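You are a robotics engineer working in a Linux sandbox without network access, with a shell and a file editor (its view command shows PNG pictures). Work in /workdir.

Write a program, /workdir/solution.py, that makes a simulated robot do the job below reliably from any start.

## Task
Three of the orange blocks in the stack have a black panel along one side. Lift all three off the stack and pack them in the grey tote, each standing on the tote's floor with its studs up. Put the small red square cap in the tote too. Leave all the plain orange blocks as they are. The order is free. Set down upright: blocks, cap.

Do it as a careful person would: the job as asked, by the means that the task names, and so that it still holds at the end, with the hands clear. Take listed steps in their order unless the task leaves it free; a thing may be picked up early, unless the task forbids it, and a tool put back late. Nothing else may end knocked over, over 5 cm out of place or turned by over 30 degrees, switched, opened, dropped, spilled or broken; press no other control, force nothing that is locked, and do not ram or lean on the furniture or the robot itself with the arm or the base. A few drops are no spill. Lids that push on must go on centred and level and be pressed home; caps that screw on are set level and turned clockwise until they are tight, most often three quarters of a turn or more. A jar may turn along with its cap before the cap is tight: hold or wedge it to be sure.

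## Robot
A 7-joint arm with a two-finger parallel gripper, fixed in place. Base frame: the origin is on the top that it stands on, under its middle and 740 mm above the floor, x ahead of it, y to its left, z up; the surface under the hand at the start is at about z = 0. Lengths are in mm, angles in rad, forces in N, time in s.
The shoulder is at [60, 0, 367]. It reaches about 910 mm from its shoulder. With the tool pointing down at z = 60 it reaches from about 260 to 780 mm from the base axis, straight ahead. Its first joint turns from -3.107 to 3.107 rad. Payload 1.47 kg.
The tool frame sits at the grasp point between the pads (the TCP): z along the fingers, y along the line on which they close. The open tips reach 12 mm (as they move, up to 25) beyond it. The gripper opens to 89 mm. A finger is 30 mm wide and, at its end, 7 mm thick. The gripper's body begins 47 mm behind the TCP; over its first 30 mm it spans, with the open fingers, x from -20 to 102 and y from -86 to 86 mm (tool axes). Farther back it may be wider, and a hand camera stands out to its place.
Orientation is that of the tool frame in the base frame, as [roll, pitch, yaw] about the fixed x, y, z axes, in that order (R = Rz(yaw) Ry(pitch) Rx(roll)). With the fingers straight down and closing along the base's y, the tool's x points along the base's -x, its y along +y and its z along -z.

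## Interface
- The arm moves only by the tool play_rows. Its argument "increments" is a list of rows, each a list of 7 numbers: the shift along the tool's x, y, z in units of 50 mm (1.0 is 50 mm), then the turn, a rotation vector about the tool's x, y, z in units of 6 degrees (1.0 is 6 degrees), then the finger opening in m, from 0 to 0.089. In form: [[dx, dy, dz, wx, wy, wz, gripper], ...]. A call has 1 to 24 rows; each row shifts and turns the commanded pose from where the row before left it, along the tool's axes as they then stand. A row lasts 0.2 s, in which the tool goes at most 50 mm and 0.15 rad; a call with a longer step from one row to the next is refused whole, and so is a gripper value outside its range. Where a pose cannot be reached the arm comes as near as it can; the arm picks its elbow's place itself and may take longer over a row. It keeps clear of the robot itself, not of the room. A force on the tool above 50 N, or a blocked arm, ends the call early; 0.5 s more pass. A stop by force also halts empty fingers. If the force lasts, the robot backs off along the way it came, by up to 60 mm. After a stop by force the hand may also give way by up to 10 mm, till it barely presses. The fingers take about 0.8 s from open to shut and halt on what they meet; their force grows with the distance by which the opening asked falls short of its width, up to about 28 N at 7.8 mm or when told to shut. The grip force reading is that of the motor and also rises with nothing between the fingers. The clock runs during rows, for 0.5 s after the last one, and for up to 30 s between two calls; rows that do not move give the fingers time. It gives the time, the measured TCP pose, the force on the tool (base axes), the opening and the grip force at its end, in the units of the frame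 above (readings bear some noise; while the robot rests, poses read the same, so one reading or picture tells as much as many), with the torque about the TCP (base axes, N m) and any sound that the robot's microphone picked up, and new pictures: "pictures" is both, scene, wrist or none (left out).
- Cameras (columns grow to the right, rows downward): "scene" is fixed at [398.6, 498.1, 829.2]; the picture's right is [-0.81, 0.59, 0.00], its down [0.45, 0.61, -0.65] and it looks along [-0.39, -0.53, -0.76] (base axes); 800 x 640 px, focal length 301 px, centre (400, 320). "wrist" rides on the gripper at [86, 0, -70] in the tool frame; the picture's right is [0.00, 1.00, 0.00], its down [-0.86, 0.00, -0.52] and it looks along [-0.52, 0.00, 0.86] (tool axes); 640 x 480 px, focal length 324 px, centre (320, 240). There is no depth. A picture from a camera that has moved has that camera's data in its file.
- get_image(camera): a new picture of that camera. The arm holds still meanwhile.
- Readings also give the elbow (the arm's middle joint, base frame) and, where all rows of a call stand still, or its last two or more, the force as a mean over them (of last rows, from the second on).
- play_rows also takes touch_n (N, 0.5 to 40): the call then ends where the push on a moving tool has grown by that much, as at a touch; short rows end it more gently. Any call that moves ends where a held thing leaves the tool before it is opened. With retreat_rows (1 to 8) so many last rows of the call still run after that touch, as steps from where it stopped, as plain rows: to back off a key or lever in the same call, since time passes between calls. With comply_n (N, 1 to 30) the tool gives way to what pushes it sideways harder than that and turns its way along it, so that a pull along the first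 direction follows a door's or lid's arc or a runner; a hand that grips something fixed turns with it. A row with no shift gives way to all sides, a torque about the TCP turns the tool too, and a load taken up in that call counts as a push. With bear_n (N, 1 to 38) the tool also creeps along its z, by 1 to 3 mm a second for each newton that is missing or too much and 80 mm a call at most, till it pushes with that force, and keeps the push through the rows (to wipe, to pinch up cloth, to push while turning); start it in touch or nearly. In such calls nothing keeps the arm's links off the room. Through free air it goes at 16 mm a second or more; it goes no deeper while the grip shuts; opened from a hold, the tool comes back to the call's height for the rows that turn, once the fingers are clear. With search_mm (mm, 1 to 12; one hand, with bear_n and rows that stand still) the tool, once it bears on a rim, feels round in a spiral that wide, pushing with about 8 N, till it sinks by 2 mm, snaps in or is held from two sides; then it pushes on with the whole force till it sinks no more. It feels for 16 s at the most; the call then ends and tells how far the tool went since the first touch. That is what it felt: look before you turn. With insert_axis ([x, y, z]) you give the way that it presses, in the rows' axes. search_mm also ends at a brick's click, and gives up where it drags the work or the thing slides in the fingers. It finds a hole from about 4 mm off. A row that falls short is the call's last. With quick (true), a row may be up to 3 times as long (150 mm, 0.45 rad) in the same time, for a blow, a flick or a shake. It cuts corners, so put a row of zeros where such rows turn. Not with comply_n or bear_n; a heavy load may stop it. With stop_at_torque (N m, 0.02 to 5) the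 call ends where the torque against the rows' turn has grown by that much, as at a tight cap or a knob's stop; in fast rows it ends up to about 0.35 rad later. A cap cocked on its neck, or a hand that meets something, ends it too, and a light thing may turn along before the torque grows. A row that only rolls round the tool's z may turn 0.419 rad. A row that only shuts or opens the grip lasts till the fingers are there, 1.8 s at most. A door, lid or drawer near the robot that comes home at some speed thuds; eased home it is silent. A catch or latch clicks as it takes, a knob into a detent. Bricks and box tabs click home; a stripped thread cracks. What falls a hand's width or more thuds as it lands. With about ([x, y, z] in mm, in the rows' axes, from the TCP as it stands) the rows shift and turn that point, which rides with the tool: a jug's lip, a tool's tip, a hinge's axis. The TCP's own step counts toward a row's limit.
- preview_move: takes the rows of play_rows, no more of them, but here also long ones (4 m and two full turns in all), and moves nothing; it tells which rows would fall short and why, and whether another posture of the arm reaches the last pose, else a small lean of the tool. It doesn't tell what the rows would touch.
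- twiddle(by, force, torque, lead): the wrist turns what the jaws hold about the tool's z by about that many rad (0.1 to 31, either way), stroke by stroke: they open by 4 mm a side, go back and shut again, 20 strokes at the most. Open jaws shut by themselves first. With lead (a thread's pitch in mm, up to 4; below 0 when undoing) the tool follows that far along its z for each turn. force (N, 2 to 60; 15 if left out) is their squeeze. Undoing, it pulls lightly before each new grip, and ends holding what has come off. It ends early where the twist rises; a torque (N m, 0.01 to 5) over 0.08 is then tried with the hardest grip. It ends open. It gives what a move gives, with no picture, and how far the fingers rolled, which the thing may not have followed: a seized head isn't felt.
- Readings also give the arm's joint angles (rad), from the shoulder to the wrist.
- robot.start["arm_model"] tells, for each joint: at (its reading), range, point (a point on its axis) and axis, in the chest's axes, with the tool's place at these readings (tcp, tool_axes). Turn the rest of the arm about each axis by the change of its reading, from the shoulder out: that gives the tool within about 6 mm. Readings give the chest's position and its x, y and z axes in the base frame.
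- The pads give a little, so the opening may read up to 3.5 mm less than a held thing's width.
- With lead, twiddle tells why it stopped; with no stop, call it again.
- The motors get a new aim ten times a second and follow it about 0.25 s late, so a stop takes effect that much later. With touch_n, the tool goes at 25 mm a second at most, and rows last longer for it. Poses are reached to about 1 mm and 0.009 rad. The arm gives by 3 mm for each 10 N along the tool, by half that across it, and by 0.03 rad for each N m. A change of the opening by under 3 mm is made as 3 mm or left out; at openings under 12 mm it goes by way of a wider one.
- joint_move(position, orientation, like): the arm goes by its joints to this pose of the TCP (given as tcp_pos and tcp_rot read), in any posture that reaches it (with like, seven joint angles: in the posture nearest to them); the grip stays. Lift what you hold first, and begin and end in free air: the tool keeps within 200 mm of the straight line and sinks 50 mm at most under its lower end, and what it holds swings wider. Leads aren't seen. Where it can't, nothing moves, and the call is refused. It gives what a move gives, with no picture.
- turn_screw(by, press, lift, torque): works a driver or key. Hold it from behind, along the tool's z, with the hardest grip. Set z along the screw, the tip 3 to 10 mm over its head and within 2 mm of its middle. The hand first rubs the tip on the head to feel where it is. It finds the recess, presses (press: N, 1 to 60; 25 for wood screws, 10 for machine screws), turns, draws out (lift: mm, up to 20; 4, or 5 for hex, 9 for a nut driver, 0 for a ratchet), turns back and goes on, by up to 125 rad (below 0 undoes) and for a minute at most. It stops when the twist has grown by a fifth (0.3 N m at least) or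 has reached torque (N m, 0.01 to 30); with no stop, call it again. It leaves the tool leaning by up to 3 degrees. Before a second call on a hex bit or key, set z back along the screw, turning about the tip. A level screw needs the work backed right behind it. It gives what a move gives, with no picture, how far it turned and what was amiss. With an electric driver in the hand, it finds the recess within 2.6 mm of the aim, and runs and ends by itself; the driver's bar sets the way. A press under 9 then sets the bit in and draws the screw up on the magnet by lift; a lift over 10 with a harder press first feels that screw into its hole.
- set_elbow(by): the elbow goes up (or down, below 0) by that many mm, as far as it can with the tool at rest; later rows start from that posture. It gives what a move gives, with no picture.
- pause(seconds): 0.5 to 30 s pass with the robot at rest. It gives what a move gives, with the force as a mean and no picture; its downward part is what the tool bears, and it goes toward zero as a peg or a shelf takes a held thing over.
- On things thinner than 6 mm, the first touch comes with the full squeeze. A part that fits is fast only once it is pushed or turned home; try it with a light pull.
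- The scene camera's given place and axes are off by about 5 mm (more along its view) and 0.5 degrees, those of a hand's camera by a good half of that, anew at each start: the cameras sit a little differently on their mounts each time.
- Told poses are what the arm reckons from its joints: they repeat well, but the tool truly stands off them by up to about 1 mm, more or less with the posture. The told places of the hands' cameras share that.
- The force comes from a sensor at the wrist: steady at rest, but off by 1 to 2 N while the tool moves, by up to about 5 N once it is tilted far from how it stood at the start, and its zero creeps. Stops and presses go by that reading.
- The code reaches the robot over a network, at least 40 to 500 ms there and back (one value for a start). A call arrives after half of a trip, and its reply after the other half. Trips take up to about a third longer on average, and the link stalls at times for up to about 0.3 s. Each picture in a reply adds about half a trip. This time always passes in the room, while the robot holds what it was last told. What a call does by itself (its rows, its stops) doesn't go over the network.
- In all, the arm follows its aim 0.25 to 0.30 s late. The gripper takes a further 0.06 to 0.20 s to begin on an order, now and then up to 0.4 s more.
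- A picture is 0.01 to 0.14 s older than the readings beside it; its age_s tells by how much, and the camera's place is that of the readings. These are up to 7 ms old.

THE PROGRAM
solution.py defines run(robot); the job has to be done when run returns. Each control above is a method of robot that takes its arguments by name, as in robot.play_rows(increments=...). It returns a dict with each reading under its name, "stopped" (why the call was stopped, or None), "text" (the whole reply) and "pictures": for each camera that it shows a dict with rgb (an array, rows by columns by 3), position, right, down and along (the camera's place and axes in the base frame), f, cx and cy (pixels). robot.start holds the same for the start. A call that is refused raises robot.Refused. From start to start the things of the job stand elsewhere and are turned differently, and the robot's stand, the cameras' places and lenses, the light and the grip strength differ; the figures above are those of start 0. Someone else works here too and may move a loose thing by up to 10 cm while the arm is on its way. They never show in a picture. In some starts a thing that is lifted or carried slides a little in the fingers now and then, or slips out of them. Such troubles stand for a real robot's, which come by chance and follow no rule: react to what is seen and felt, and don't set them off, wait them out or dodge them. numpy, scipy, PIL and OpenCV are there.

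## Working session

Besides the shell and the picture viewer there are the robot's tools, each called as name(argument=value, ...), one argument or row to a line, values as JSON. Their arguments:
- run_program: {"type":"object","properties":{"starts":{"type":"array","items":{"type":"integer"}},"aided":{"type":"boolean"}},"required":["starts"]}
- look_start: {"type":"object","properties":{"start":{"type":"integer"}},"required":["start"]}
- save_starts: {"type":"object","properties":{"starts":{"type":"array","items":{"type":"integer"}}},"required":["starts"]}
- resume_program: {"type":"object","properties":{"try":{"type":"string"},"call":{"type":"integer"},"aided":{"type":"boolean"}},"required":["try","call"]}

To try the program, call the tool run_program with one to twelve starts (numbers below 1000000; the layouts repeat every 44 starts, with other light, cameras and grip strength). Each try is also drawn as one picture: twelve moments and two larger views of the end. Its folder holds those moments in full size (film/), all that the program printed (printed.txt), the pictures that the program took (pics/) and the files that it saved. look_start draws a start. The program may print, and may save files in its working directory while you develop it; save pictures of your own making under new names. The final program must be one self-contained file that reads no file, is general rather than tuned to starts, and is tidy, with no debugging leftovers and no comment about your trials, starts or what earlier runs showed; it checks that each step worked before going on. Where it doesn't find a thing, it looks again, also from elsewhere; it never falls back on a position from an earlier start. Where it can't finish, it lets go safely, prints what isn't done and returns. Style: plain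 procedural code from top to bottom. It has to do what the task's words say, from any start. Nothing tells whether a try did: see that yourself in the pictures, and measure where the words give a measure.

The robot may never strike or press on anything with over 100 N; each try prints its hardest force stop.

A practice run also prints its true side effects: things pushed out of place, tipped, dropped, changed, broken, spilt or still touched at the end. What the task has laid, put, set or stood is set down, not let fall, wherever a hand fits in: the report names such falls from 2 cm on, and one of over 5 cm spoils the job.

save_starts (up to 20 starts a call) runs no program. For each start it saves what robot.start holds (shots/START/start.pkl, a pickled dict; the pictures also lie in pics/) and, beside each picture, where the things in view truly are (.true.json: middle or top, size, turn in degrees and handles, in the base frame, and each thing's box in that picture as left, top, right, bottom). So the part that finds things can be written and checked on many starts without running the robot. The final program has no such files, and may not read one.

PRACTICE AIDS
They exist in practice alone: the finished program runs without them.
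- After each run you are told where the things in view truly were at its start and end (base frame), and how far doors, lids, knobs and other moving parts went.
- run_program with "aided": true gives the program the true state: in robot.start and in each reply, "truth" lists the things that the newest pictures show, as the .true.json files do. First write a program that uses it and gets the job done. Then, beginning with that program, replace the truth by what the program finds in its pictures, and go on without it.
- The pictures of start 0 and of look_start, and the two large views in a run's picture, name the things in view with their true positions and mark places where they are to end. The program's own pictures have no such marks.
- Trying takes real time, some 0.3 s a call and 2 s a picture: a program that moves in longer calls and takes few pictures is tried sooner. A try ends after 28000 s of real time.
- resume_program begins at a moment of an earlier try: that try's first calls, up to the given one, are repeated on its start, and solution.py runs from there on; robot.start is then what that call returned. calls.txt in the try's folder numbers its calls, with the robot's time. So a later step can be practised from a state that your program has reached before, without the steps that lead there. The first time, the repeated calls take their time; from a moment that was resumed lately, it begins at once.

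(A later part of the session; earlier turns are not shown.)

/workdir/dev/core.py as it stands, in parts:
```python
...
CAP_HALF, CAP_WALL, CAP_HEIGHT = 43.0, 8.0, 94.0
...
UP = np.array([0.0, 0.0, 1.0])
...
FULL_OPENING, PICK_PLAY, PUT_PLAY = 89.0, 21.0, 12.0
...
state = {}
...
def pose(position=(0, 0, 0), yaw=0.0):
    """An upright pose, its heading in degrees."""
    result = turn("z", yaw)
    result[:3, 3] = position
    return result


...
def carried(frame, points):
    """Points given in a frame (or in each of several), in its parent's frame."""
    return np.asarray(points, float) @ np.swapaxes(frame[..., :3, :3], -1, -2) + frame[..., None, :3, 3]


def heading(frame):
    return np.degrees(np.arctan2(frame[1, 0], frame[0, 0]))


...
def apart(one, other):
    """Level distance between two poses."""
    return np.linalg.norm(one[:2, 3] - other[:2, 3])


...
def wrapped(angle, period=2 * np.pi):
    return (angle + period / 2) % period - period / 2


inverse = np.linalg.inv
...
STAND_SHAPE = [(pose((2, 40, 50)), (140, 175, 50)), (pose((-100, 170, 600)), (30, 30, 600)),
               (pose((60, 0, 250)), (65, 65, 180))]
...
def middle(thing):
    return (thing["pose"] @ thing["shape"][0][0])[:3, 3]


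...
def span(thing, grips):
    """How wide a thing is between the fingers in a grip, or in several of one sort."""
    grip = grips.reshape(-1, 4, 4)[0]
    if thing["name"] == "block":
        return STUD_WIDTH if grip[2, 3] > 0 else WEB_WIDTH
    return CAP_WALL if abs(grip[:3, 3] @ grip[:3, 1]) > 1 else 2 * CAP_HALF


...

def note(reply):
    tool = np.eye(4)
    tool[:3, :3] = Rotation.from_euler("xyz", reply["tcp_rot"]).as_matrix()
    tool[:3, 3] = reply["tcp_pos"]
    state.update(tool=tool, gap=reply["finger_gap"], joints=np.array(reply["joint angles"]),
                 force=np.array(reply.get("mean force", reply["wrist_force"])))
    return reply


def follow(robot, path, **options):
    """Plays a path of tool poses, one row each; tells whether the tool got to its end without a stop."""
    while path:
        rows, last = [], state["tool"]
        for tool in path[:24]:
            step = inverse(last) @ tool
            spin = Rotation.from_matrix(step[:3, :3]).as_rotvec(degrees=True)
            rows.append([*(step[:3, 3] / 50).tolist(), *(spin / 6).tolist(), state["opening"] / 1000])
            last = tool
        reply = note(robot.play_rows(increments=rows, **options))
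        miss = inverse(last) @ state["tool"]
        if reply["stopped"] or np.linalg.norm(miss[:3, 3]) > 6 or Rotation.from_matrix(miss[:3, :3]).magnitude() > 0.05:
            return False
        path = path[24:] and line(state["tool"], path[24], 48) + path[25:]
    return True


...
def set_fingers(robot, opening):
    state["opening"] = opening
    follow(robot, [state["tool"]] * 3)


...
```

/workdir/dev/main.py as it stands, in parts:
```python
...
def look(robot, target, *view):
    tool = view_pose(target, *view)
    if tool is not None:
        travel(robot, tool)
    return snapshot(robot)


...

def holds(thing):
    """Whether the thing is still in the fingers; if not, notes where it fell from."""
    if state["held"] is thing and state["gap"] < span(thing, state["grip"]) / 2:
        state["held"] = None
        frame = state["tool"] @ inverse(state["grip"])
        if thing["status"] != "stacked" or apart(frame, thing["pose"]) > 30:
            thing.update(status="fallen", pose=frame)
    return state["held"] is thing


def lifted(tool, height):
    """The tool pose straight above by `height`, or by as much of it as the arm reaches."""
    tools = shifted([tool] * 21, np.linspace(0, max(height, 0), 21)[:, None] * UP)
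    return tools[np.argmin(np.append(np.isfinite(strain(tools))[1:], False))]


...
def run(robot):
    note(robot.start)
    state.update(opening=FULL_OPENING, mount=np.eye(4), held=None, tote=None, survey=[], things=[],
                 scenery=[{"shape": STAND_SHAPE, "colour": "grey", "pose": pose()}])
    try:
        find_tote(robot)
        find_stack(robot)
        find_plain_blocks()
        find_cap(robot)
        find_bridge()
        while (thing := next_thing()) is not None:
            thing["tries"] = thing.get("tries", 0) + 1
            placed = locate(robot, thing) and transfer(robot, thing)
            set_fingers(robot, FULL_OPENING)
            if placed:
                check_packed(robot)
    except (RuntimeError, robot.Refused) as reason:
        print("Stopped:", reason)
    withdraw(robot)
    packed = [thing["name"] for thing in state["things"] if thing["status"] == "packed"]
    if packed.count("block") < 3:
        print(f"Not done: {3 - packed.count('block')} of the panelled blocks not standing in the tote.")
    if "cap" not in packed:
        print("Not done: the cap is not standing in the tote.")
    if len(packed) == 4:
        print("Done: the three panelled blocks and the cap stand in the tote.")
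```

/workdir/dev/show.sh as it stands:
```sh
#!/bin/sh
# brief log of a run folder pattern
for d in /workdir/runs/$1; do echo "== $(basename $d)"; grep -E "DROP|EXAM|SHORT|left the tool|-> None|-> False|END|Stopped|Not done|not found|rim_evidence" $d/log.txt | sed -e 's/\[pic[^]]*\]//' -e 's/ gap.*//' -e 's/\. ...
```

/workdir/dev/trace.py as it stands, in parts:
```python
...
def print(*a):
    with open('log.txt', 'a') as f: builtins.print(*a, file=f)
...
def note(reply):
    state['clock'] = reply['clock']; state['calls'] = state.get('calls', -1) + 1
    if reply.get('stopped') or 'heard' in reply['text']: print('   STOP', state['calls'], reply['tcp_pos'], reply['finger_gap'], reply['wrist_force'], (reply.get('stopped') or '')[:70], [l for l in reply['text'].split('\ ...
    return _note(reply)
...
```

```bash
cd /workdir; grep -n -B6 -A3 "c140 grasp" runs/023_start15/log.txt | cut -c1-220; sed -n 130,146p runs/023_start15/calls.txt | cut -c1-200; ls runs/023_start15
```

```text
56-316 c130 refit([pic31] block:packed<433.7 627.5 105.6 h87.4 t0> <433.7 627.5 105.6 h87.4 t0>) -> <436.0 628.9 105.6 h87.3 t0> gap 88.8 [0.0s]
57-320 c132 refit([pic32] cap:standing<293.5 60.1 94.0 h24.1 t0> <293.5 60.1 94.0 h24.1 t0>) -> <293.2 59.7 94.0 h24.4 t0> gap 88.8 [0.0s]
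58-320 c132 locate( cap:standing<293.5 60.1 94.0 h24.1 t0>) -> True gap 88.8 [0.1s]
59-320 c132 plan_move(cap:standing<293.2 59.7 94.0 h24.4 t0>) -> [<0.2 -39.0 -13.2 h-0.0 t150> <325.9 458.7 199.6 h87.5 t0>] gap 88.8 [0.3s]
60-334 c136 refit([pic33] cap:standing<293.2 59.7 94.0 h24.4 t0> <293.2 59.7 94.0 h24.4 t0>) -> <293.4 58.5 94.0 h24.7 t0> gap 28.8 [0.0s]
61-   STOP 137 [326.0, 31.3, 110.8] 28.8 [-0.9, -0.3, 1.5] stopped in row 9: the force on the tool changed by as much as was aske []
62:343 c140 grasp( cap:standing<293.2 59.7 94.0 h24.4 t0> <0.2 -39.0 -13.2 h-0.0 t150>) -> False gap 19.9 [0.1s]
63-350 c144 refit([pic34] cap:standing<293.2 59.7 94.0 h24.4 t0> <293.2 59.7 94.0 h24.4 t0>) -> None gap 88.8 [0.0s]
64-391 c163 fit_thing([pic37 pic38 pic39 pic40] cap:standing<293.2 59.7 94.0 h24.4 t0> [333.2  19.7  50. ] True) -> [0.14 <333.8 19.3 94.0 h24.8 t0>] gap 88.8 [0.0s]
65-391 c163 rim_evidence([pic37 pic38 pic39 pic40] <333.8 19.3 94.0 h24.8 t0>) -> 0.61 gap 88.8 [0.0s]
130 316.6 s get_image
131 319.5 s joint_move
132 319.8 s get_image
133 322.8 s play_rows
134 324.5 s joint_move
135 333.6 s play_rows
136 333.8 s get_image
137 337.8 s play_rows
138 339.3 s play_rows
139 340.9 s play_rows
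140 343.2 s play_rows
141 346.1 s play_rows
142 348.1 s play_rows
143 349.8 s joint_move
144 350.0 s get_image
145 352.0 s joint_move
146 352.2 s get_image
calls.txt
film
film.png
log.txt
pics
printed.txt
shots.pkl
solution.py
```

```bash
cd /workdir/dev; ./mk.sh trace.py; cat mk.sh
```

```text
#!/bin/sh
# mk.sh [extra dev files]  -> ../solution.py
cd /workdir/dev && cat core.py vision.py shapes.py main.py "$@" > ../solution.py && python3 -c "import runpy;runpy.run_path('../solution.py')"
```

run_program(
  starts=[18,19,20,21,22,23,24],
  aided=true,
)

```text
start 18: the program ran to its end; ended at 313 s after 124 calls; force stops 0; side effects: none; picture: runs/024_start18/film.png
truly, at the start (base frame, mm): star block middle [94.0, 533.0, 222.0], turned -93.0 degrees; crate top [425.0, -161.0, 4.0], turned -36.0 degrees; star block middle [298.0, 523.0, 222.0], turned -93.0 degrees; star block middle [303.0, 626.0, 222.0], turned -93.0 degrees; cap marker middle [749.0, 303.0, 47.0], turned -14.0 degrees; grey tote middle [425.0, -161.0, 90.0], turned -36.0 degrees
truly, at the end (base frame, mm): star block middle [413.0, -71.0, 68.0], turned 54.0 degrees; crate top [425.0, -161.0, 4.0], turned -36.0 degrees; star block middle [339.0, -175.0, 68.0], turned -126.0 degrees; star block middle [512.0, -232.0, 68.0], turned 144.0 degrees; cap marker middle [483.0, -274.0, 153.0], turned 144.0 degrees; grey tote middle [425.0, -161.0, 90.0], turned -36.0 degrees

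start 19: the program ran to its end; ended at 249 s after 103 calls; force stops 0; side effects: none; picture: runs/024_start19/film.png
truly, at the start (base frame, mm): star block middle [806.0, -333.0, 222.0], turned 87.0 degrees; crate top [507.0, 371.0, 4.0], turned 61.0 degrees; star block middle [602.0, -323.0, 222.0], turned 87.0 degrees; star block middle [597.0, -426.0, 222.0], turned 87.0 degrees; cap marker middle [273.0, -330.0, 47.0], turned 70.0 degrees; block middle [13.0, -374.0, 64.0], turned 148.0 degrees; block middle [593.0, -529.0, 222.0], turned 87.0 degrees
truly, at the end (base frame, mm): star block middle [592.0, 395.0, 68.0], turned 151.0 degrees; crate top [507.0, 371.0, 4.0], turned 61.0 degrees; star block middle [443.0, 280.0, 68.0], turned -119.0 degrees; star block middle [484.0, 457.0, 68.0], turned 151.0 degrees; cap marker middle [461.0, 412.0, 153.0], turned 151.0 degrees; grey tote middle [507.0, 371.0, 90.0], turned 61.0 degrees

start 20: the program ran to its end; ended at 669 s after 431 calls; force stops 0; side effects: none; picture: runs/024_start20/film.png
truly, at the start (base frame, mm): star block middle [144.0, 533.0, 222.0], turned -93.0 degrees; crate top [484.0, 70.0, 4.0], turned 140.0 degrees; star block middle [348.0, 523.0, 222.0], turned -93.0 degrees; star block middle [353.0, 626.0, 222.0], turned -93.0 degrees; cap marker middle [670.0, 420.0, 47.0], turned -130.0 degrees; grey tote middle [484.0, 70.0, 90.0], turned 140.0 degrees
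truly, at the end (base frame, mm): star block middle [148.0, 529.0, 222.0], turned -93.0 degrees; crate top [484.0, 70.0, 4.0], turned 140.0 degrees; star block middle [570.0, 76.0, 68.0], turned 50.0 degrees; star block middle [391.0, 134.0, 68.0], turned 140.0 degrees; cap marker middle [423.0, 173.0, 153.0], turned 50.0 degrees; grey tote middle [484.0, 70.0, 90.0], turned 140.0 degrees
truly, parts that move: height gauge arm slides from 0 (shut) to 275 (open) mm: 0 at the start, 0 to 0 on the way, 0 at the end

start 21: the program ran to its end; ended at 237 s after 95 calls; force stops 0; side effects: none; picture: runs/024_start21/film.png
truly, at the start (base frame, mm): star block middle [707.0, -333.0, 222.0], turned 87.0 degrees; crate top [341.0, 232.0, 4.0], turned -103.0 degrees; star block middle [502.0, -323.0, 222.0], turned 87.0 degrees; star block middle [498.0, -426.0, 222.0], turned 87.0 degrees; cap marker middle [73.0, -368.0, 47.0], turned -175.0 degrees; block middle [493.0, -529.0, 222.0], turned 87.0 degrees; block middle [503.0, -323.0, 121.0], turned 87.0 degrees; block middle [498.0, -426.0, 121.0], turned 87.0 degrees; block middle [492.0, -529.0, 121.0], turned 87.0 degrees; block middle [488.0, -632.0, 222.0], turned 87.0 degrees; block middle [703.0, -436.0, 222.0], turned 87.0 degrees
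truly, at the end (base frame, mm): star block middle [268.0, 183.0, 68.0], turned -13.0 degrees; crate top [341.0, 232.0, 4.0], turned -103.0 degrees; star block middle [356.0, 344.0, 68.0], turned 77.0 degrees; star block middle [388.0, 157.0, 68.0], turned -13.0 degrees; cap marker middle [397.0, 206.0, 153.0], turned -13.0 degrees; grey tote middle [341.0, 232.0, 90.0], turned -103.0 degrees

start 22: the program ran to its end; ended at 229 s after 97 calls; force stops 0; side effects: none; picture: runs/024_start22/film.png
truly, at the start (base frame, mm): star block middle [735.0, 264.0, 222.0], turned 132.0 degrees; crate top [102.0, 544.0, 4.0], turned 39.0 degrees; star block middle [584.0, 127.0, 222.0], turned 132.0 degrees; star block middle [653.0, 50.0, 222.0], turned 132.0 degrees; cap marker middle [284.0, 68.0, 47.0], turned -56.0 degrees; block middle [584.0, 127.0, 121.0], turned 132.0 degrees
truly, at the end (base frame, mm): star block middle [15.0, 554.0, 68.0], turned -51.0 degrees; crate top [102.0, 544.0, 4.0], turned 39.0 degrees; star block middle [193.0, 606.0, 68.0], turned -141.0 degrees; star block middle [93.0, 457.0, 68.0], turned -51.0 degrees; cap marker middle [132.0, 489.0, 153.0], turned 39.0 degrees; grey tote middle [102.0, 544.0, 90.0], turned 39.0 degrees

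start 23: the program ran to its end; ended at 212 s after 95 calls; force stops 0; side effects: none; picture: runs/024_start23/film.png
truly, at the start (base frame, mm): star block middle [735.0, 264.0, 222.0], turned 132.0 degrees; crate top [129.0, 456.0, 4.0], turned 167.0 degrees; star block middle [584.0, 127.0, 222.0], turned 132.0 degrees; star block middle [653.0, 50.0, 222.0], turned 132.0 degrees; cap marker middle [339.0, -39.0, 47.0], turned 148.0 degrees; block middle [723.0, -26.0, 222.0], turned 132.0 degrees
truly, at the end (base frame, mm): star block middle [83.0, 531.0, 68.0], turned -103.0 degrees; crate top [129.0, 456.0, 4.0], turned 167.0 degrees; star block middle [236.0, 421.0, 68.0], turned 167.0 degrees; star block middle [56.0, 410.0, 68.0], turned -103.0 degrees; cap marker middle [106.0, 399.0, 153.0], turned -103.0 degrees; grey tote middle [129.0, 456.0, 90.0], turned 167.0 degrees

start 24: the program ran to its end; ended at 260 s after 121 calls; force stops 0; side effects: none; picture: runs/024_start24/film.png
truly, at the start (base frame, mm): star block middle [807.0, -333.0, 222.0], turned 87.0 degrees; crate top [703.0, 148.0, 4.0], turned 88.0 degrees; star block middle [602.0, -323.0, 222.0], turned 87.0 degrees; star block middle [598.0, -426.0, 222.0], turned 87.0 degrees; cap marker middle [217.0, -414.0, 47.0], turned -60.0 degrees
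truly, at the end (base frame, mm): star block middle [710.0, 30.0, 68.0], turned 88.0 degrees; star block middle [713.0, 148.0, 68.0], turned 88.0 degrees; star block middle [717.0, 268.0, 68.0], turned 88.0 degrees; cap marker middle [666.0, 268.0, 153.0], turned 178.0 degrees; grey tote middle [703.0, 148.0, 90.0], turned 88.0 degrees
```

```bash
cd /workdir; dev/show.sh '024*' 200
```

```text
== 024_start18
   STOP 84 [741, 265, 259] 0 [-0, 0, -0] stopped in row 15: the held thing left the tool; the commanded pose is ['heard: thud']
   SHORT 84 <741 265 259 h165 t165> goal <739 265 307 h165 t165> [ 0.386  0.857  0.052  1.038 -0.23   1.047 -2.374]
255 c105 rim_evidence( <751 301 94 h74 t0>) -> 0.48
255 c105 rim_evidence( <751 301 0 h74 t180>) -> 0.00
   EXAM cap [751 293.   50. ] got [751 301  47. ] 0 true ([750, 302, 47], 0)
292 c114 refit( cap:fallen<751 301 94 h74 t0> <482 -273 309 h-125 t0> [2]) -> None
END ['block:packed<511 -233 105 h54 t0> x1', 'block:packed<338 -174 105 h144 t0> x1', 'block:packed<411 -72 105 h-36 t0> x1', 'cap:packed<482 -273 199 h-126 t0> x2']
== 024_start19
   STOP 63 [546, -422, 340] 16 [0, 0, -0] stopped in row 5: the held thing left the tool; the commanded pose is  []
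   SHORT 63 <546 -422 340 h-92 t180> goal <546 -422 353 h-92 t180> [-0.686  0.639 -0.047  1.11   0.03   1.389  0.89 ]
END ['block:packed<483 457 105 h60 t0> x2', 'block:packed<442 279 105 h150 t0> x1', 'block:packed<591 397 105 h60 t0> x1', 'cap:packed<459 413 199 h150 t0> x1']
== 024_start20
   STOP 46 [92, 534, 344] 42 [-0, 0, -0] stopped in row 6: the held thing left the tool; the commanded pose is  []
   SHORT 46 <92 534 344 h87 t180> goal <92 534 353 h87 t180> [ 1.428  0.204  0.093  1.74  -0.023  1.192  0.   ]
   EXAM block [829 432 200. ] got None False true ([570, 76, 68], 0)
   EXAM block [729 482 350. ] got None False true ([353, 626, 222], 0)
   EXAM block [899 522  50. ] got None False true ([570, 76, 68], 0)
177 c104 locate( block:fallen<489 -17 316 h139 t0>) -> False
   EXAM block [829 432 200. ] got None False true ([570, 76, 68], 0)
   EXAM block [729 482 350. ] got None False true ([353, 626, 222], 0)
   EXAM block [899 522  50. ] got None False true ([570, 76, 68], 0)
253 c159 locate( block:fallen<489 -17 316 h139 t0>) -> False
   EXAM block [829 432 200. ] got None False true ([570, 76, 68], 0)
   EXAM block [729 482 350. ] got None False true ([353, 626, 222], 0)
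   EXAM block [899 522  50. ] got None False true ([570, 76, 68], 0)
334 c214 locate( block:fallen<489 -17 316 h139 t0>) -> False
   EXAM block [829 432 200. ] got None False true ([570, 76, 68], 0)
   EXAM block [729 482 350. ] got None False true ([353, 626, 222], 0)
388 c255 locate( block:fallen<489 -17 316 h139 t0>) -> False
   EXAM block [829 432 200. ] got None False true ([570, 76, 68], 0)
   EXAM block [729 482 350. ] got None False true ([353, 626, 222], 0)
441 c296 locate( block:fallen<489 -17 316 h139 t0>) -> False
   EXAM block [829 432 200. ] got None False true ([570, 76, 68], 0)
   EXAM block [729 482 350. ] got None False true ([353, 626, 222], 0)
491 c337 locate( block:fallen<489 -17 316 h139 t0>) -> False
   EXAM block [829 432 200. ] got None False true ([570, 76, 68], 0)
   EXAM block [729 482 350. ] got None False true ([353, 626, 222], 0)
   EXAM block [899 522  50. ] got None False true ([570, 76, 68], 0)
570 c392 locate( block:fallen<489 -17 316 h139 t0>) -> False
Not done: 1 of the panelled blocks not standing in the tote.
END ['block:packed<391 134 105 h49 t0> x1', 'block:packed<569 76 105 h-40 t0> x1', 'block:fallen<489 -17 316 h139 t0> x8', 'cap:packed<423 172 199 h-130 t0> x1']
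== 024_start21
END ['block:packed<387 157 105 h-102 t0> x1', 'block:packed<356 342 105 h-12 t0> x1', 'block:packed<267 183 105 h-102 t0> x1', 'cap:packed<398 206 199 h167 t0> x1']
== 024_start22
END ['block:packed<93 456 105 h-140 t0> x1', 'block:packed<194 607 105 h129 t0> x1', 'block:packed<14 553 105 h-140 t0> x1', 'cap:packed<132 488 199 h129 t0> x1']
== 024_start23
END ['block:packed<56 410 105 h166 t0> x1', 'block:packed<237 420 105 h76 t0> x1', 'block:packed<83 531 105 h166 t0> x1', 'cap:packed<105 399 199 h76 t0> x1']
== 024_start24
   EXAM block [717 267.   54] got [717 267  67] 0 true ([717, 268, 68], 0)
   EXAM block [717 267.   54] got [717 268  67] 0 true ([717, 268, 68], 0)
END ['block:packed<717 267 105 h-1 t0> x1', 'block:packed<713 148 105 h-1 t0> x1', 'block:packed<709 30 105 h-1 t0> x1', 'cap:packed<666 268 199 h-91 t0> x1']
```

View /workdir/runs/024_start20/film.png

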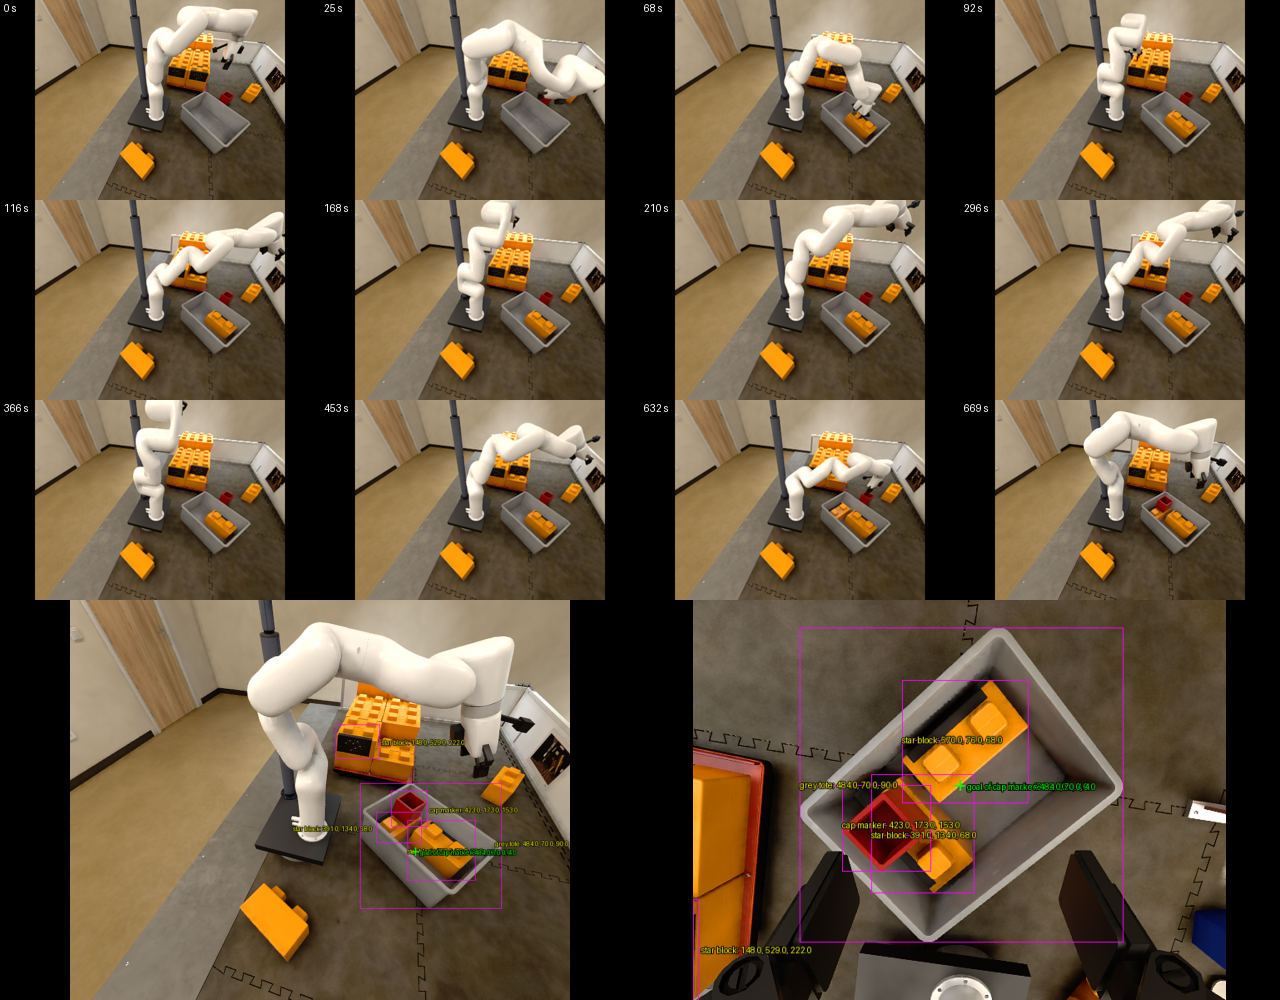

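```bash
cd /workdir; head -32 runs/024_start20/log.txt | cut -c1-220; grep -h -c . runs/024_start20/log.txt; for d in runs/024_start*; do echo $d; grep "fit_thing.*block:None" $d/log.txt | sed 's/.*block:None//' | cut -c1-120; done
```

```text
25 c16 fit_tote([pic5 pic6 pic7] <482.2 67.9 180.0 h141.0 t0> [2.50 0.20]) -> [<482.9 69.0 180.0 h139.8 t0> 1.00 <0.1 -0.9 1.4 h-0.0 t0>] gap 88.8 [0.2s]
30 c18 fit_stacked(pic8 <351.4 521.2 260.6 h176.0 t0>) -> <347.6 522.2 260.6 h177.5 t0> gap 88.8 [0.0s]
30 c18 fit_thing([pic0 pic1 pic2 pic3 pic4] block:NoneNone [ 100. -330.   55.]) -> [0.90 <57.2 -297.0 50.7 h156.6 t90>] gap 88.8 [1.0s]
30 c18 fit_thing([pic0 pic1 pic2 pic3 pic4] cap:NoneNone [680. 430.  55.] True) -> [0.37 <668.1 419.6 94.0 h49.9 t0>] gap 88.8 [0.1s]
33 c20 refit([pic9] cap:standing<668.1 419.6 94.0 h49.9 t0> <668.1 419.6 94.0 h49.9 t0>) -> <669.4 418.7 94.0 h49.6 t0> gap 88.8 [0.0s]
33 c20 locate( cap:standing<668.1 419.6 94.0 h49.9 t0>) -> True gap 88.8 [0.1s]
34 c22 fit_stacked(pic10 <347.6 522.2 260.6 h177.5 t0>) -> <347.4 522.1 260.6 h177.5 t0> gap 88.8 [0.0s]
34 c22 locate( block:stacked<347.6 522.2 260.6 h177.5 t0>) -> True gap 88.8 [0.1s]
34 c22 plan_move(block:stacked<347.4 522.1 260.6 h177.5 t0>) -> [<-50.5 0.0 23.5 h-90.0 t180> <569.9 76.8 105.6 h-40.2 t0>] gap 88.8 [0.4s]
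44 c26 grasp( block:stacked<347.4 522.1 260.6 h177.5 t0> <-50.5 0.0 23.5 h-90.0 t180>) -> True gap 53.1 [0.0s]
58 c31 tote_in_place(pic11) -> True gap 50.8 [0.0s]
   STOP 32 [530.6, 108.9, 138.8] 50.8 [-0.5, 0.4, -1.9] stopped in row 12: the force on the tool changed by as much as was ask []
68 c32 lower( block:stacked<347.4 522.1 260.6 h177.5 t0> <569.9 76.8 105.6 h-40.2 t0> 15) -> True gap 50.8 [0.0s]
78 c39 fit_tote([pic12] <482.9 69.0 180.0 h139.8 t0>) -> [<483.0 69.2 180.0 h139.9 t0> 0.99 <-0.0 -0.0 0.0 h-0.0 t0>] gap 88.8 [0.1s]
78 c39 refit([pic12] block:packed<569.2 76.2 105.6 h-40.2 t0> <569.2 76.2 105.6 h-40.2 t0>) -> <568.9 74.5 105.6 h-40.1 t0> gap 88.8 [0.0s]
81 c41 fit_stacked(pic13 <143.1 531.2 260.6 h177.5 t0>) -> <143.0 531.8 260.6 h177.5 t0> gap 88.8 [0.0s]
81 c41 locate( block:stacked<143.1 531.2 260.6 h177.5 t0>) -> True gap 88.8 [0.1s]
81 c41 plan_move(block:stacked<143.0 531.8 260.6 h177.5 t0>) -> [<50.5 0.0 23.5 h-90.0 t180> <490.0 -17.9 105.6 h139.9 t0>] gap 88.8 [0.2s]
90 c45 grasp( block:stacked<143.0 531.8 260.6 h177.5 t0> <50.5 0.0 23.5 h-90.0 t180>) -> True gap 53.1 [0.0s]
   STOP 46 [92.2, 534.2, 344.0] 42.8 [-0.1, 0.0, -0.4] stopped in row 6: the held thing left the tool; the commanded pose is  []
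   SHORT 46 <92.2 534.2 344.0 h87.5 t180> goal <92.5 534.0 353.1 h87.5 t180> [ 1.428  0.204  0.093  1.74  -0.023  1.192  0.   ]
   EXAM block [829.4 432.2 200. ] got None False true ([570.0, 76.0, 68.0], 0)
137 c80 fit_thing([pic25 pic26 pic27 pic28] block:fallen<489.3 -17.8 316.5 h139.7 t0> [829.4 522.2 210. ] False) -> [0.39 <935.4 568.3 108.5 h58.4 t4>] gap 88.8 [1.2s]
137 c80 panel_shares([pic25 pic26 pic27 pic28] <935.4 568.3 108.5 h58.4 t4>) -> [0. 0.] gap 88.8 [0.0s]
   EXAM block [729.4 482.2 350. ] got None False true ([353.0, 626.0, 222.0], 0)
   EXAM block [899.4 522.2  50. ] got None False true ([570.0, 76.0, 68.0], 0)
177 c104 locate( block:fallen<489.3 -17.8 316.5 h139.7 t0>) -> False gap 88.8 [4.1s]
   EXAM block [829.4 432.2 200. ] got None False true ([570.0, 76.0, 68.0], 0)
215 c135 fit_thing([pic49 pic50 pic51 pic52] block:fallen<489.3 -17.8 316.5 h139.7 t0> [829.4 522.2 210. ] False) -> [0.38 <935.7 568.5 108.2 h58.4 t4>] gap 88.8 [1.2s]
215 c135 panel_shares([pic49 pic50 pic51 pic52] <935.7 568.5 108.2 h58.4 t4>) -> [0. 0.] gap 88.8 [0.0s]
   EXAM block [729.4 482.2 350. ] got None False true ([353.0, 626.0, 222.0], 0)
   EXAM block [899.4 522.2  50. ] got None False true ([570.0, 76.0, 68.0], 0)
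85
runs/024_start18
None [870. 540.  55.]) -> [0.49 <890.6 570.3 101.6 h58.1 t0>] gap 88.9 [0.7s]
None [  50. -320.   55.]) -> [0.63 <9.8 -294.3 50.7 h156.5 t90>] gap 88.9 [0.9s]
runs/024_start19
None [  50. -300.   55.]) -> [0.46 <8.5 -370.3 103.6 h57.2 t5>] gap 88.8 [0.7s]
runs/024_start20
None [ 100. -330.   55.]) -> [0.90 <57.2 -297.0 50.7 h156.6 t90>] gap 88.8 [1.0s]
runs/024_start21
None [750. 560.  55.]) -> [0.45 <792.0 499.0 50.7 h-24.4 t90>] gap 88.8 [0.8s]
None [ -80. -360.   55.]) -> [0.12 <-86.9 -375.1 101.6 h58.5 t0>] gap 88.8 [0.8s]
runs/024_start22
None [ 190. -260.   55.]) -> [0.27 <202.1 -327.0 101.6 h103.0 t0>] gap 88.8 [0.7s]
runs/024_start23
None [ 190. -250.   55.]) -> [1.04 <156.8 -333.7 50.7 h-77.1 t90>] gap 88.8 [0.9s]
runs/024_start24
None [  50. -310.   55.]) -> [0.45 <8.8 -371.6 101.5 h57.4 t5>] gap 88.9 [0.8s]
```

```bash
cd /workdir; grep -E "refit|EXAM|fit_thing" runs/024_start24/log.txt | tail -16 | cut -c1-200; grep -E "c11[0-9]" runs/024_start18/log.txt | cut -c1-220
```

```text
113 c54 refit([pic15] block:packed<713.2 148.4 105.6 h-1.9 t0> <713.2 148.4 105.6 h-1.9 t0>) -> <714.2 146.1 105.6 h-1.4 t0> gap 88.4 [0.0s]
113 c54 refit([pic15] block:packed<709.6 30.3 105.6 h-1.9 t0> <709.6 30.3 105.6 h-1.9 t0>) -> <711.9 29.0 105.6 h-1.3 t0> gap 88.4 [0.0s]
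155 c72 refit([pic18] block:packed<717.3 267.0 105.6 h-1.8 t0> <717.3 267.0 105.6 h-1.8 t0>) -> <719.1 277.7 105.6 h-2.2 t0> gap 88.4 [0.0s]
179 c86 fit_thing([pic19 pic20 pic21 pic22] block:packed<717.3 267.0 105.6 h-1.8 t0> [817.3 257.   70. ] False) -> [0.47 <717.8 267.9 105.6 h178.4 t0>] gap 88.4 [1.0s]
   EXAM block [717.3 267.   54.8] got [717.8 267.9  67.4] 0 true ([717.0, 268.0, 68.0], 0)
179 c86 refit([pic18] block:packed<713.2 148.4 105.6 h-1.9 t0> <713.2 148.4 105.6 h-1.9 t0>) -> <714.0 145.9 105.6 h-1.7 t0> gap 88.4 [0.0s]
179 c86 refit([pic18] block:packed<709.6 30.3 105.6 h-1.9 t0> <709.6 30.3 105.6 h-1.9 t0>) -> <711.7 28.8 105.6 h-1.2 t0> gap 88.4 [0.0s]
184 c88 refit([pic23] cap:standing<217.7 -415.0 94.0 h30.5 t0> <217.7 -415.0 94.0 h30.5 t0>) -> <217.6 -414.6 94.0 h30.2 t0> gap 88.4 [0.0s]
196 c91 refit([pic24] cap:standing<217.6 -414.6 94.0 h30.2 t0> <217.6 -414.6 94.0 h30.2 t0>) -> <218.3 -414.7 94.0 h30.2 t0> gap 28.4 [0.0s]
221 c98 refit([pic25] cap:standing<217.6 -414.6 94.0 h30.2 t0> <666.1 269.7 308.5 h-91.6 t0> [2]) -> <666.1 269.7 298.3 h-91.6 t0> gap 7.9 [0.0s]
236 c106 refit([pic26] block:packed<717.3 267.0 105.6 h-1.8 t0> <717.3 267.0 105.6 h-1.8 t0>) -> <719.1 277.8 105.6 h-1.8 t0> gap 88.9 [0.0s]
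258 c120 fit_thing([pic27 pic28 pic29 pic30] block:packed<717.3 267.0 105.6 h-1.8 t0> [817.3 257.   70. ] False) -> [0.44 <717.9 268.8 105.6 h-2.0 t0>] gap 88.9 [1.0s]
   EXAM block [717.3 267.   54.8] got [717.9 268.8  67.4] 0 true ([717.0, 268.0, 68.0], 0)
258 c120 refit([pic26] block:packed<713.2 148.4 105.6 h-1.9 t0> <713.2 148.4 105.6 h-1.9 t0>) -> <714.6 145.7 105.6 h-1.6 t0> gap 88.9 [0.0s]
258 c120 refit([pic26] block:packed<709.6 30.3 105.6 h-1.9 t0> <709.6 30.3 105.6 h-1.9 t0>) -> <712.1 29.2 105.6 h-1.5 t0> gap 88.9 [0.0s]
258 c120 refit([pic26] cap:packed<666.5 268.6 199.6 h-91.8 t0> <666.5 268.6 199.6 h-91.8 t0>) -> <666.9 270.7 199.6 h-95.0 t0> gap 88.9 [0.0s]
277 c110 grasp( cap:fallen<751.8 301.8 94.0 h74.9 t0> <-39.0 0.7 -14.7 h90.0 t165>) -> True gap 7.9 [0.0s]
292 c114 tote_in_place(pic27) -> True gap 7.9 [0.0s]
292 c114 refit([pic27] cap:fallen<751.8 301.8 94.0 h74.9 t0> <482.3 -273.5 309.2 h-125.7 t0> [2]) -> None gap 7.9 [0.0s]
298 c115 lower( cap:fallen<751.8 301.8 94.0 h74.9 t0> <481.8 -274.1 199.6 h-126.0 t0> 15) -> True gap 7.9 [0.0s]
```

```bash
cd /workdir/dev; cp core.py core_v3.py; cp main.py main_v3.py; python3 - <<'E'
import re
c=open('core.py').read()
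old=c[c.index('def note(reply):'):c.index('def follow(')]
new='''def note(reply):
    """Takes in the readings of a reply. If the held thing has left the fingers, notes where it fell from."""
    tool = np.eye(4)
    tool[:3, :3] = Rotation.from_euler("xyz", reply["tcp_rot"]).as_matrix()
    tool[:3, 3] = reply["tcp_pos"]
    thing = state["held"]
    if thing is not None and reply["finger_gap"] < max(span(thing, state["grip"]) - 8, CAP_WALL / 2):
        frame = (tool if reply["stopped"] else state["tool"]) @ inverse(state["grip"])
        if thing["status"] != "stacked" or apart(frame, thing["pose"]) > 30:
            thing.update(status="fallen", pose=frame)
        state["held"] = None
    state.update(tool=tool, gap=reply["finger_gap"])
    return reply


'''
open('core.py','w').write(c.replace(old,new))
m=open('main.py').read()
old=m[m.index('def holds(thing):'):m.index('def lifted(')]
m=m.replace(old,'''def holds(thing):
    return state["held"] is thing


''')
open('main.py','w').write(m)
t=open('trace.py').read()
t=t.replace("state['clock'] = reply['clock'];","state['joints'] = np.array(reply['joint angles']); state['clock'] = reply['clock'];")
open('trace.py','w').write(t)
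m=open('main.py').read()
m=m.replace('''    note(robot.start)
    state.update(opening=FULL_OPENING, mount=np.eye(4), held=None, tote=None, survey=[], things=[],
                 scenery=[{"shape": STAND_SHAPE, "colour": "grey", "pose": pose()}])
''','''    state.update(opening=FULL_OPENING, mount=np.eye(4), held=None, tote=None, survey=[], things=[],
                 scenery=[{"shape": STAND_SHAPE, "colour": "grey", "pose": pose()}])
    note(robot.start)
''')
open('main.py','w').write(m)
E
grep -n '"joints"\|"force"' core.py main.py vision.py shapes.py
cat > dropdata.py <<'E'

# ---- dev: one drop close to the stack, then pictures only
import os
_rng = np.random.default_rng(int.from_bytes(os.urandom(4), 'little'))
_which = _rng.choice([0, 1, 2, 2]); _far = _rng.uniform(25, 125 if _which == 2 else 70)
_g2 = grasp
def grasp(robot, thing, grip):
    ok = _g2(robot, thing, grip)
    state['drop'] = ok and sum(t['status'] == 'packed' for t in state['things']) == _which
    return ok
_f2 = follow
def follow(robot, path, **k):
    thing = state['held']
    if thing is None or not state.get('drop'): return _f2(robot, path, **k)
    far = np.array([apart(p @ inverse(state['grip']), thing['pose']) for p in path])
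    if far.max() < 20: return _f2(robot, path, **k)
    i = int(np.argmax(far > _far)); state['drop'] = False
    rows, last = [], state['tool']
    for n, tool in enumerate(path[:i + 2]):
        step = inverse(last) @ tool; last = tool
        rows.append([*(step[:3, 3] / 50).tolist(), *(Rotation.from_matrix(step[:3, :3]).as_rotvec(degrees=True) / 6).tolist(), 0.056 if n >= i - 1 else 0])
    note(robot.play_rows(increments=rows + [[0] * 6 + [0.056]] * 3))
    frame = state['tool'] @ inverse(state['grip']); state['held'] = None; seat = thing['pose']
    thing.update(status='fallen', pose=frame, seat=seat)
    set_fingers(robot, FULL_OPENING)
    spot = middle(thing) * [1, 1, 0]
    for aside in (-12, 12): look(robot, spot, 720, 0, aside)
    for lean in ((35, 10), (0, 35), (-35, 10), (0, -25), (0, 0)): look(robot, spot + 220 * UP, 430, 0, *lean)
    known = [middle(t) for t in state['things'] if t is not thing]
    for t in state['truth']:
        if t['name'] == 'star block' and min(np.linalg.norm(k - t['centre']) for k in known) > 30:
            builtins.print('DROPPED', _which, round(_far), 'hand', carried(inverse(seat), [frame[:3, 3]])[0].round(), 'rests', carried(inverse(seat), [t['centre']])[0].round() + [0, 0, 38], 'tilt', t['tilt'], 'yaw', round(wrapped(t['yaw'] - 90 - heading(seat), 360)))
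    raise RuntimeError('data')
E
./mk.sh trace.py dropdata.py
```

```text
(no output)
```

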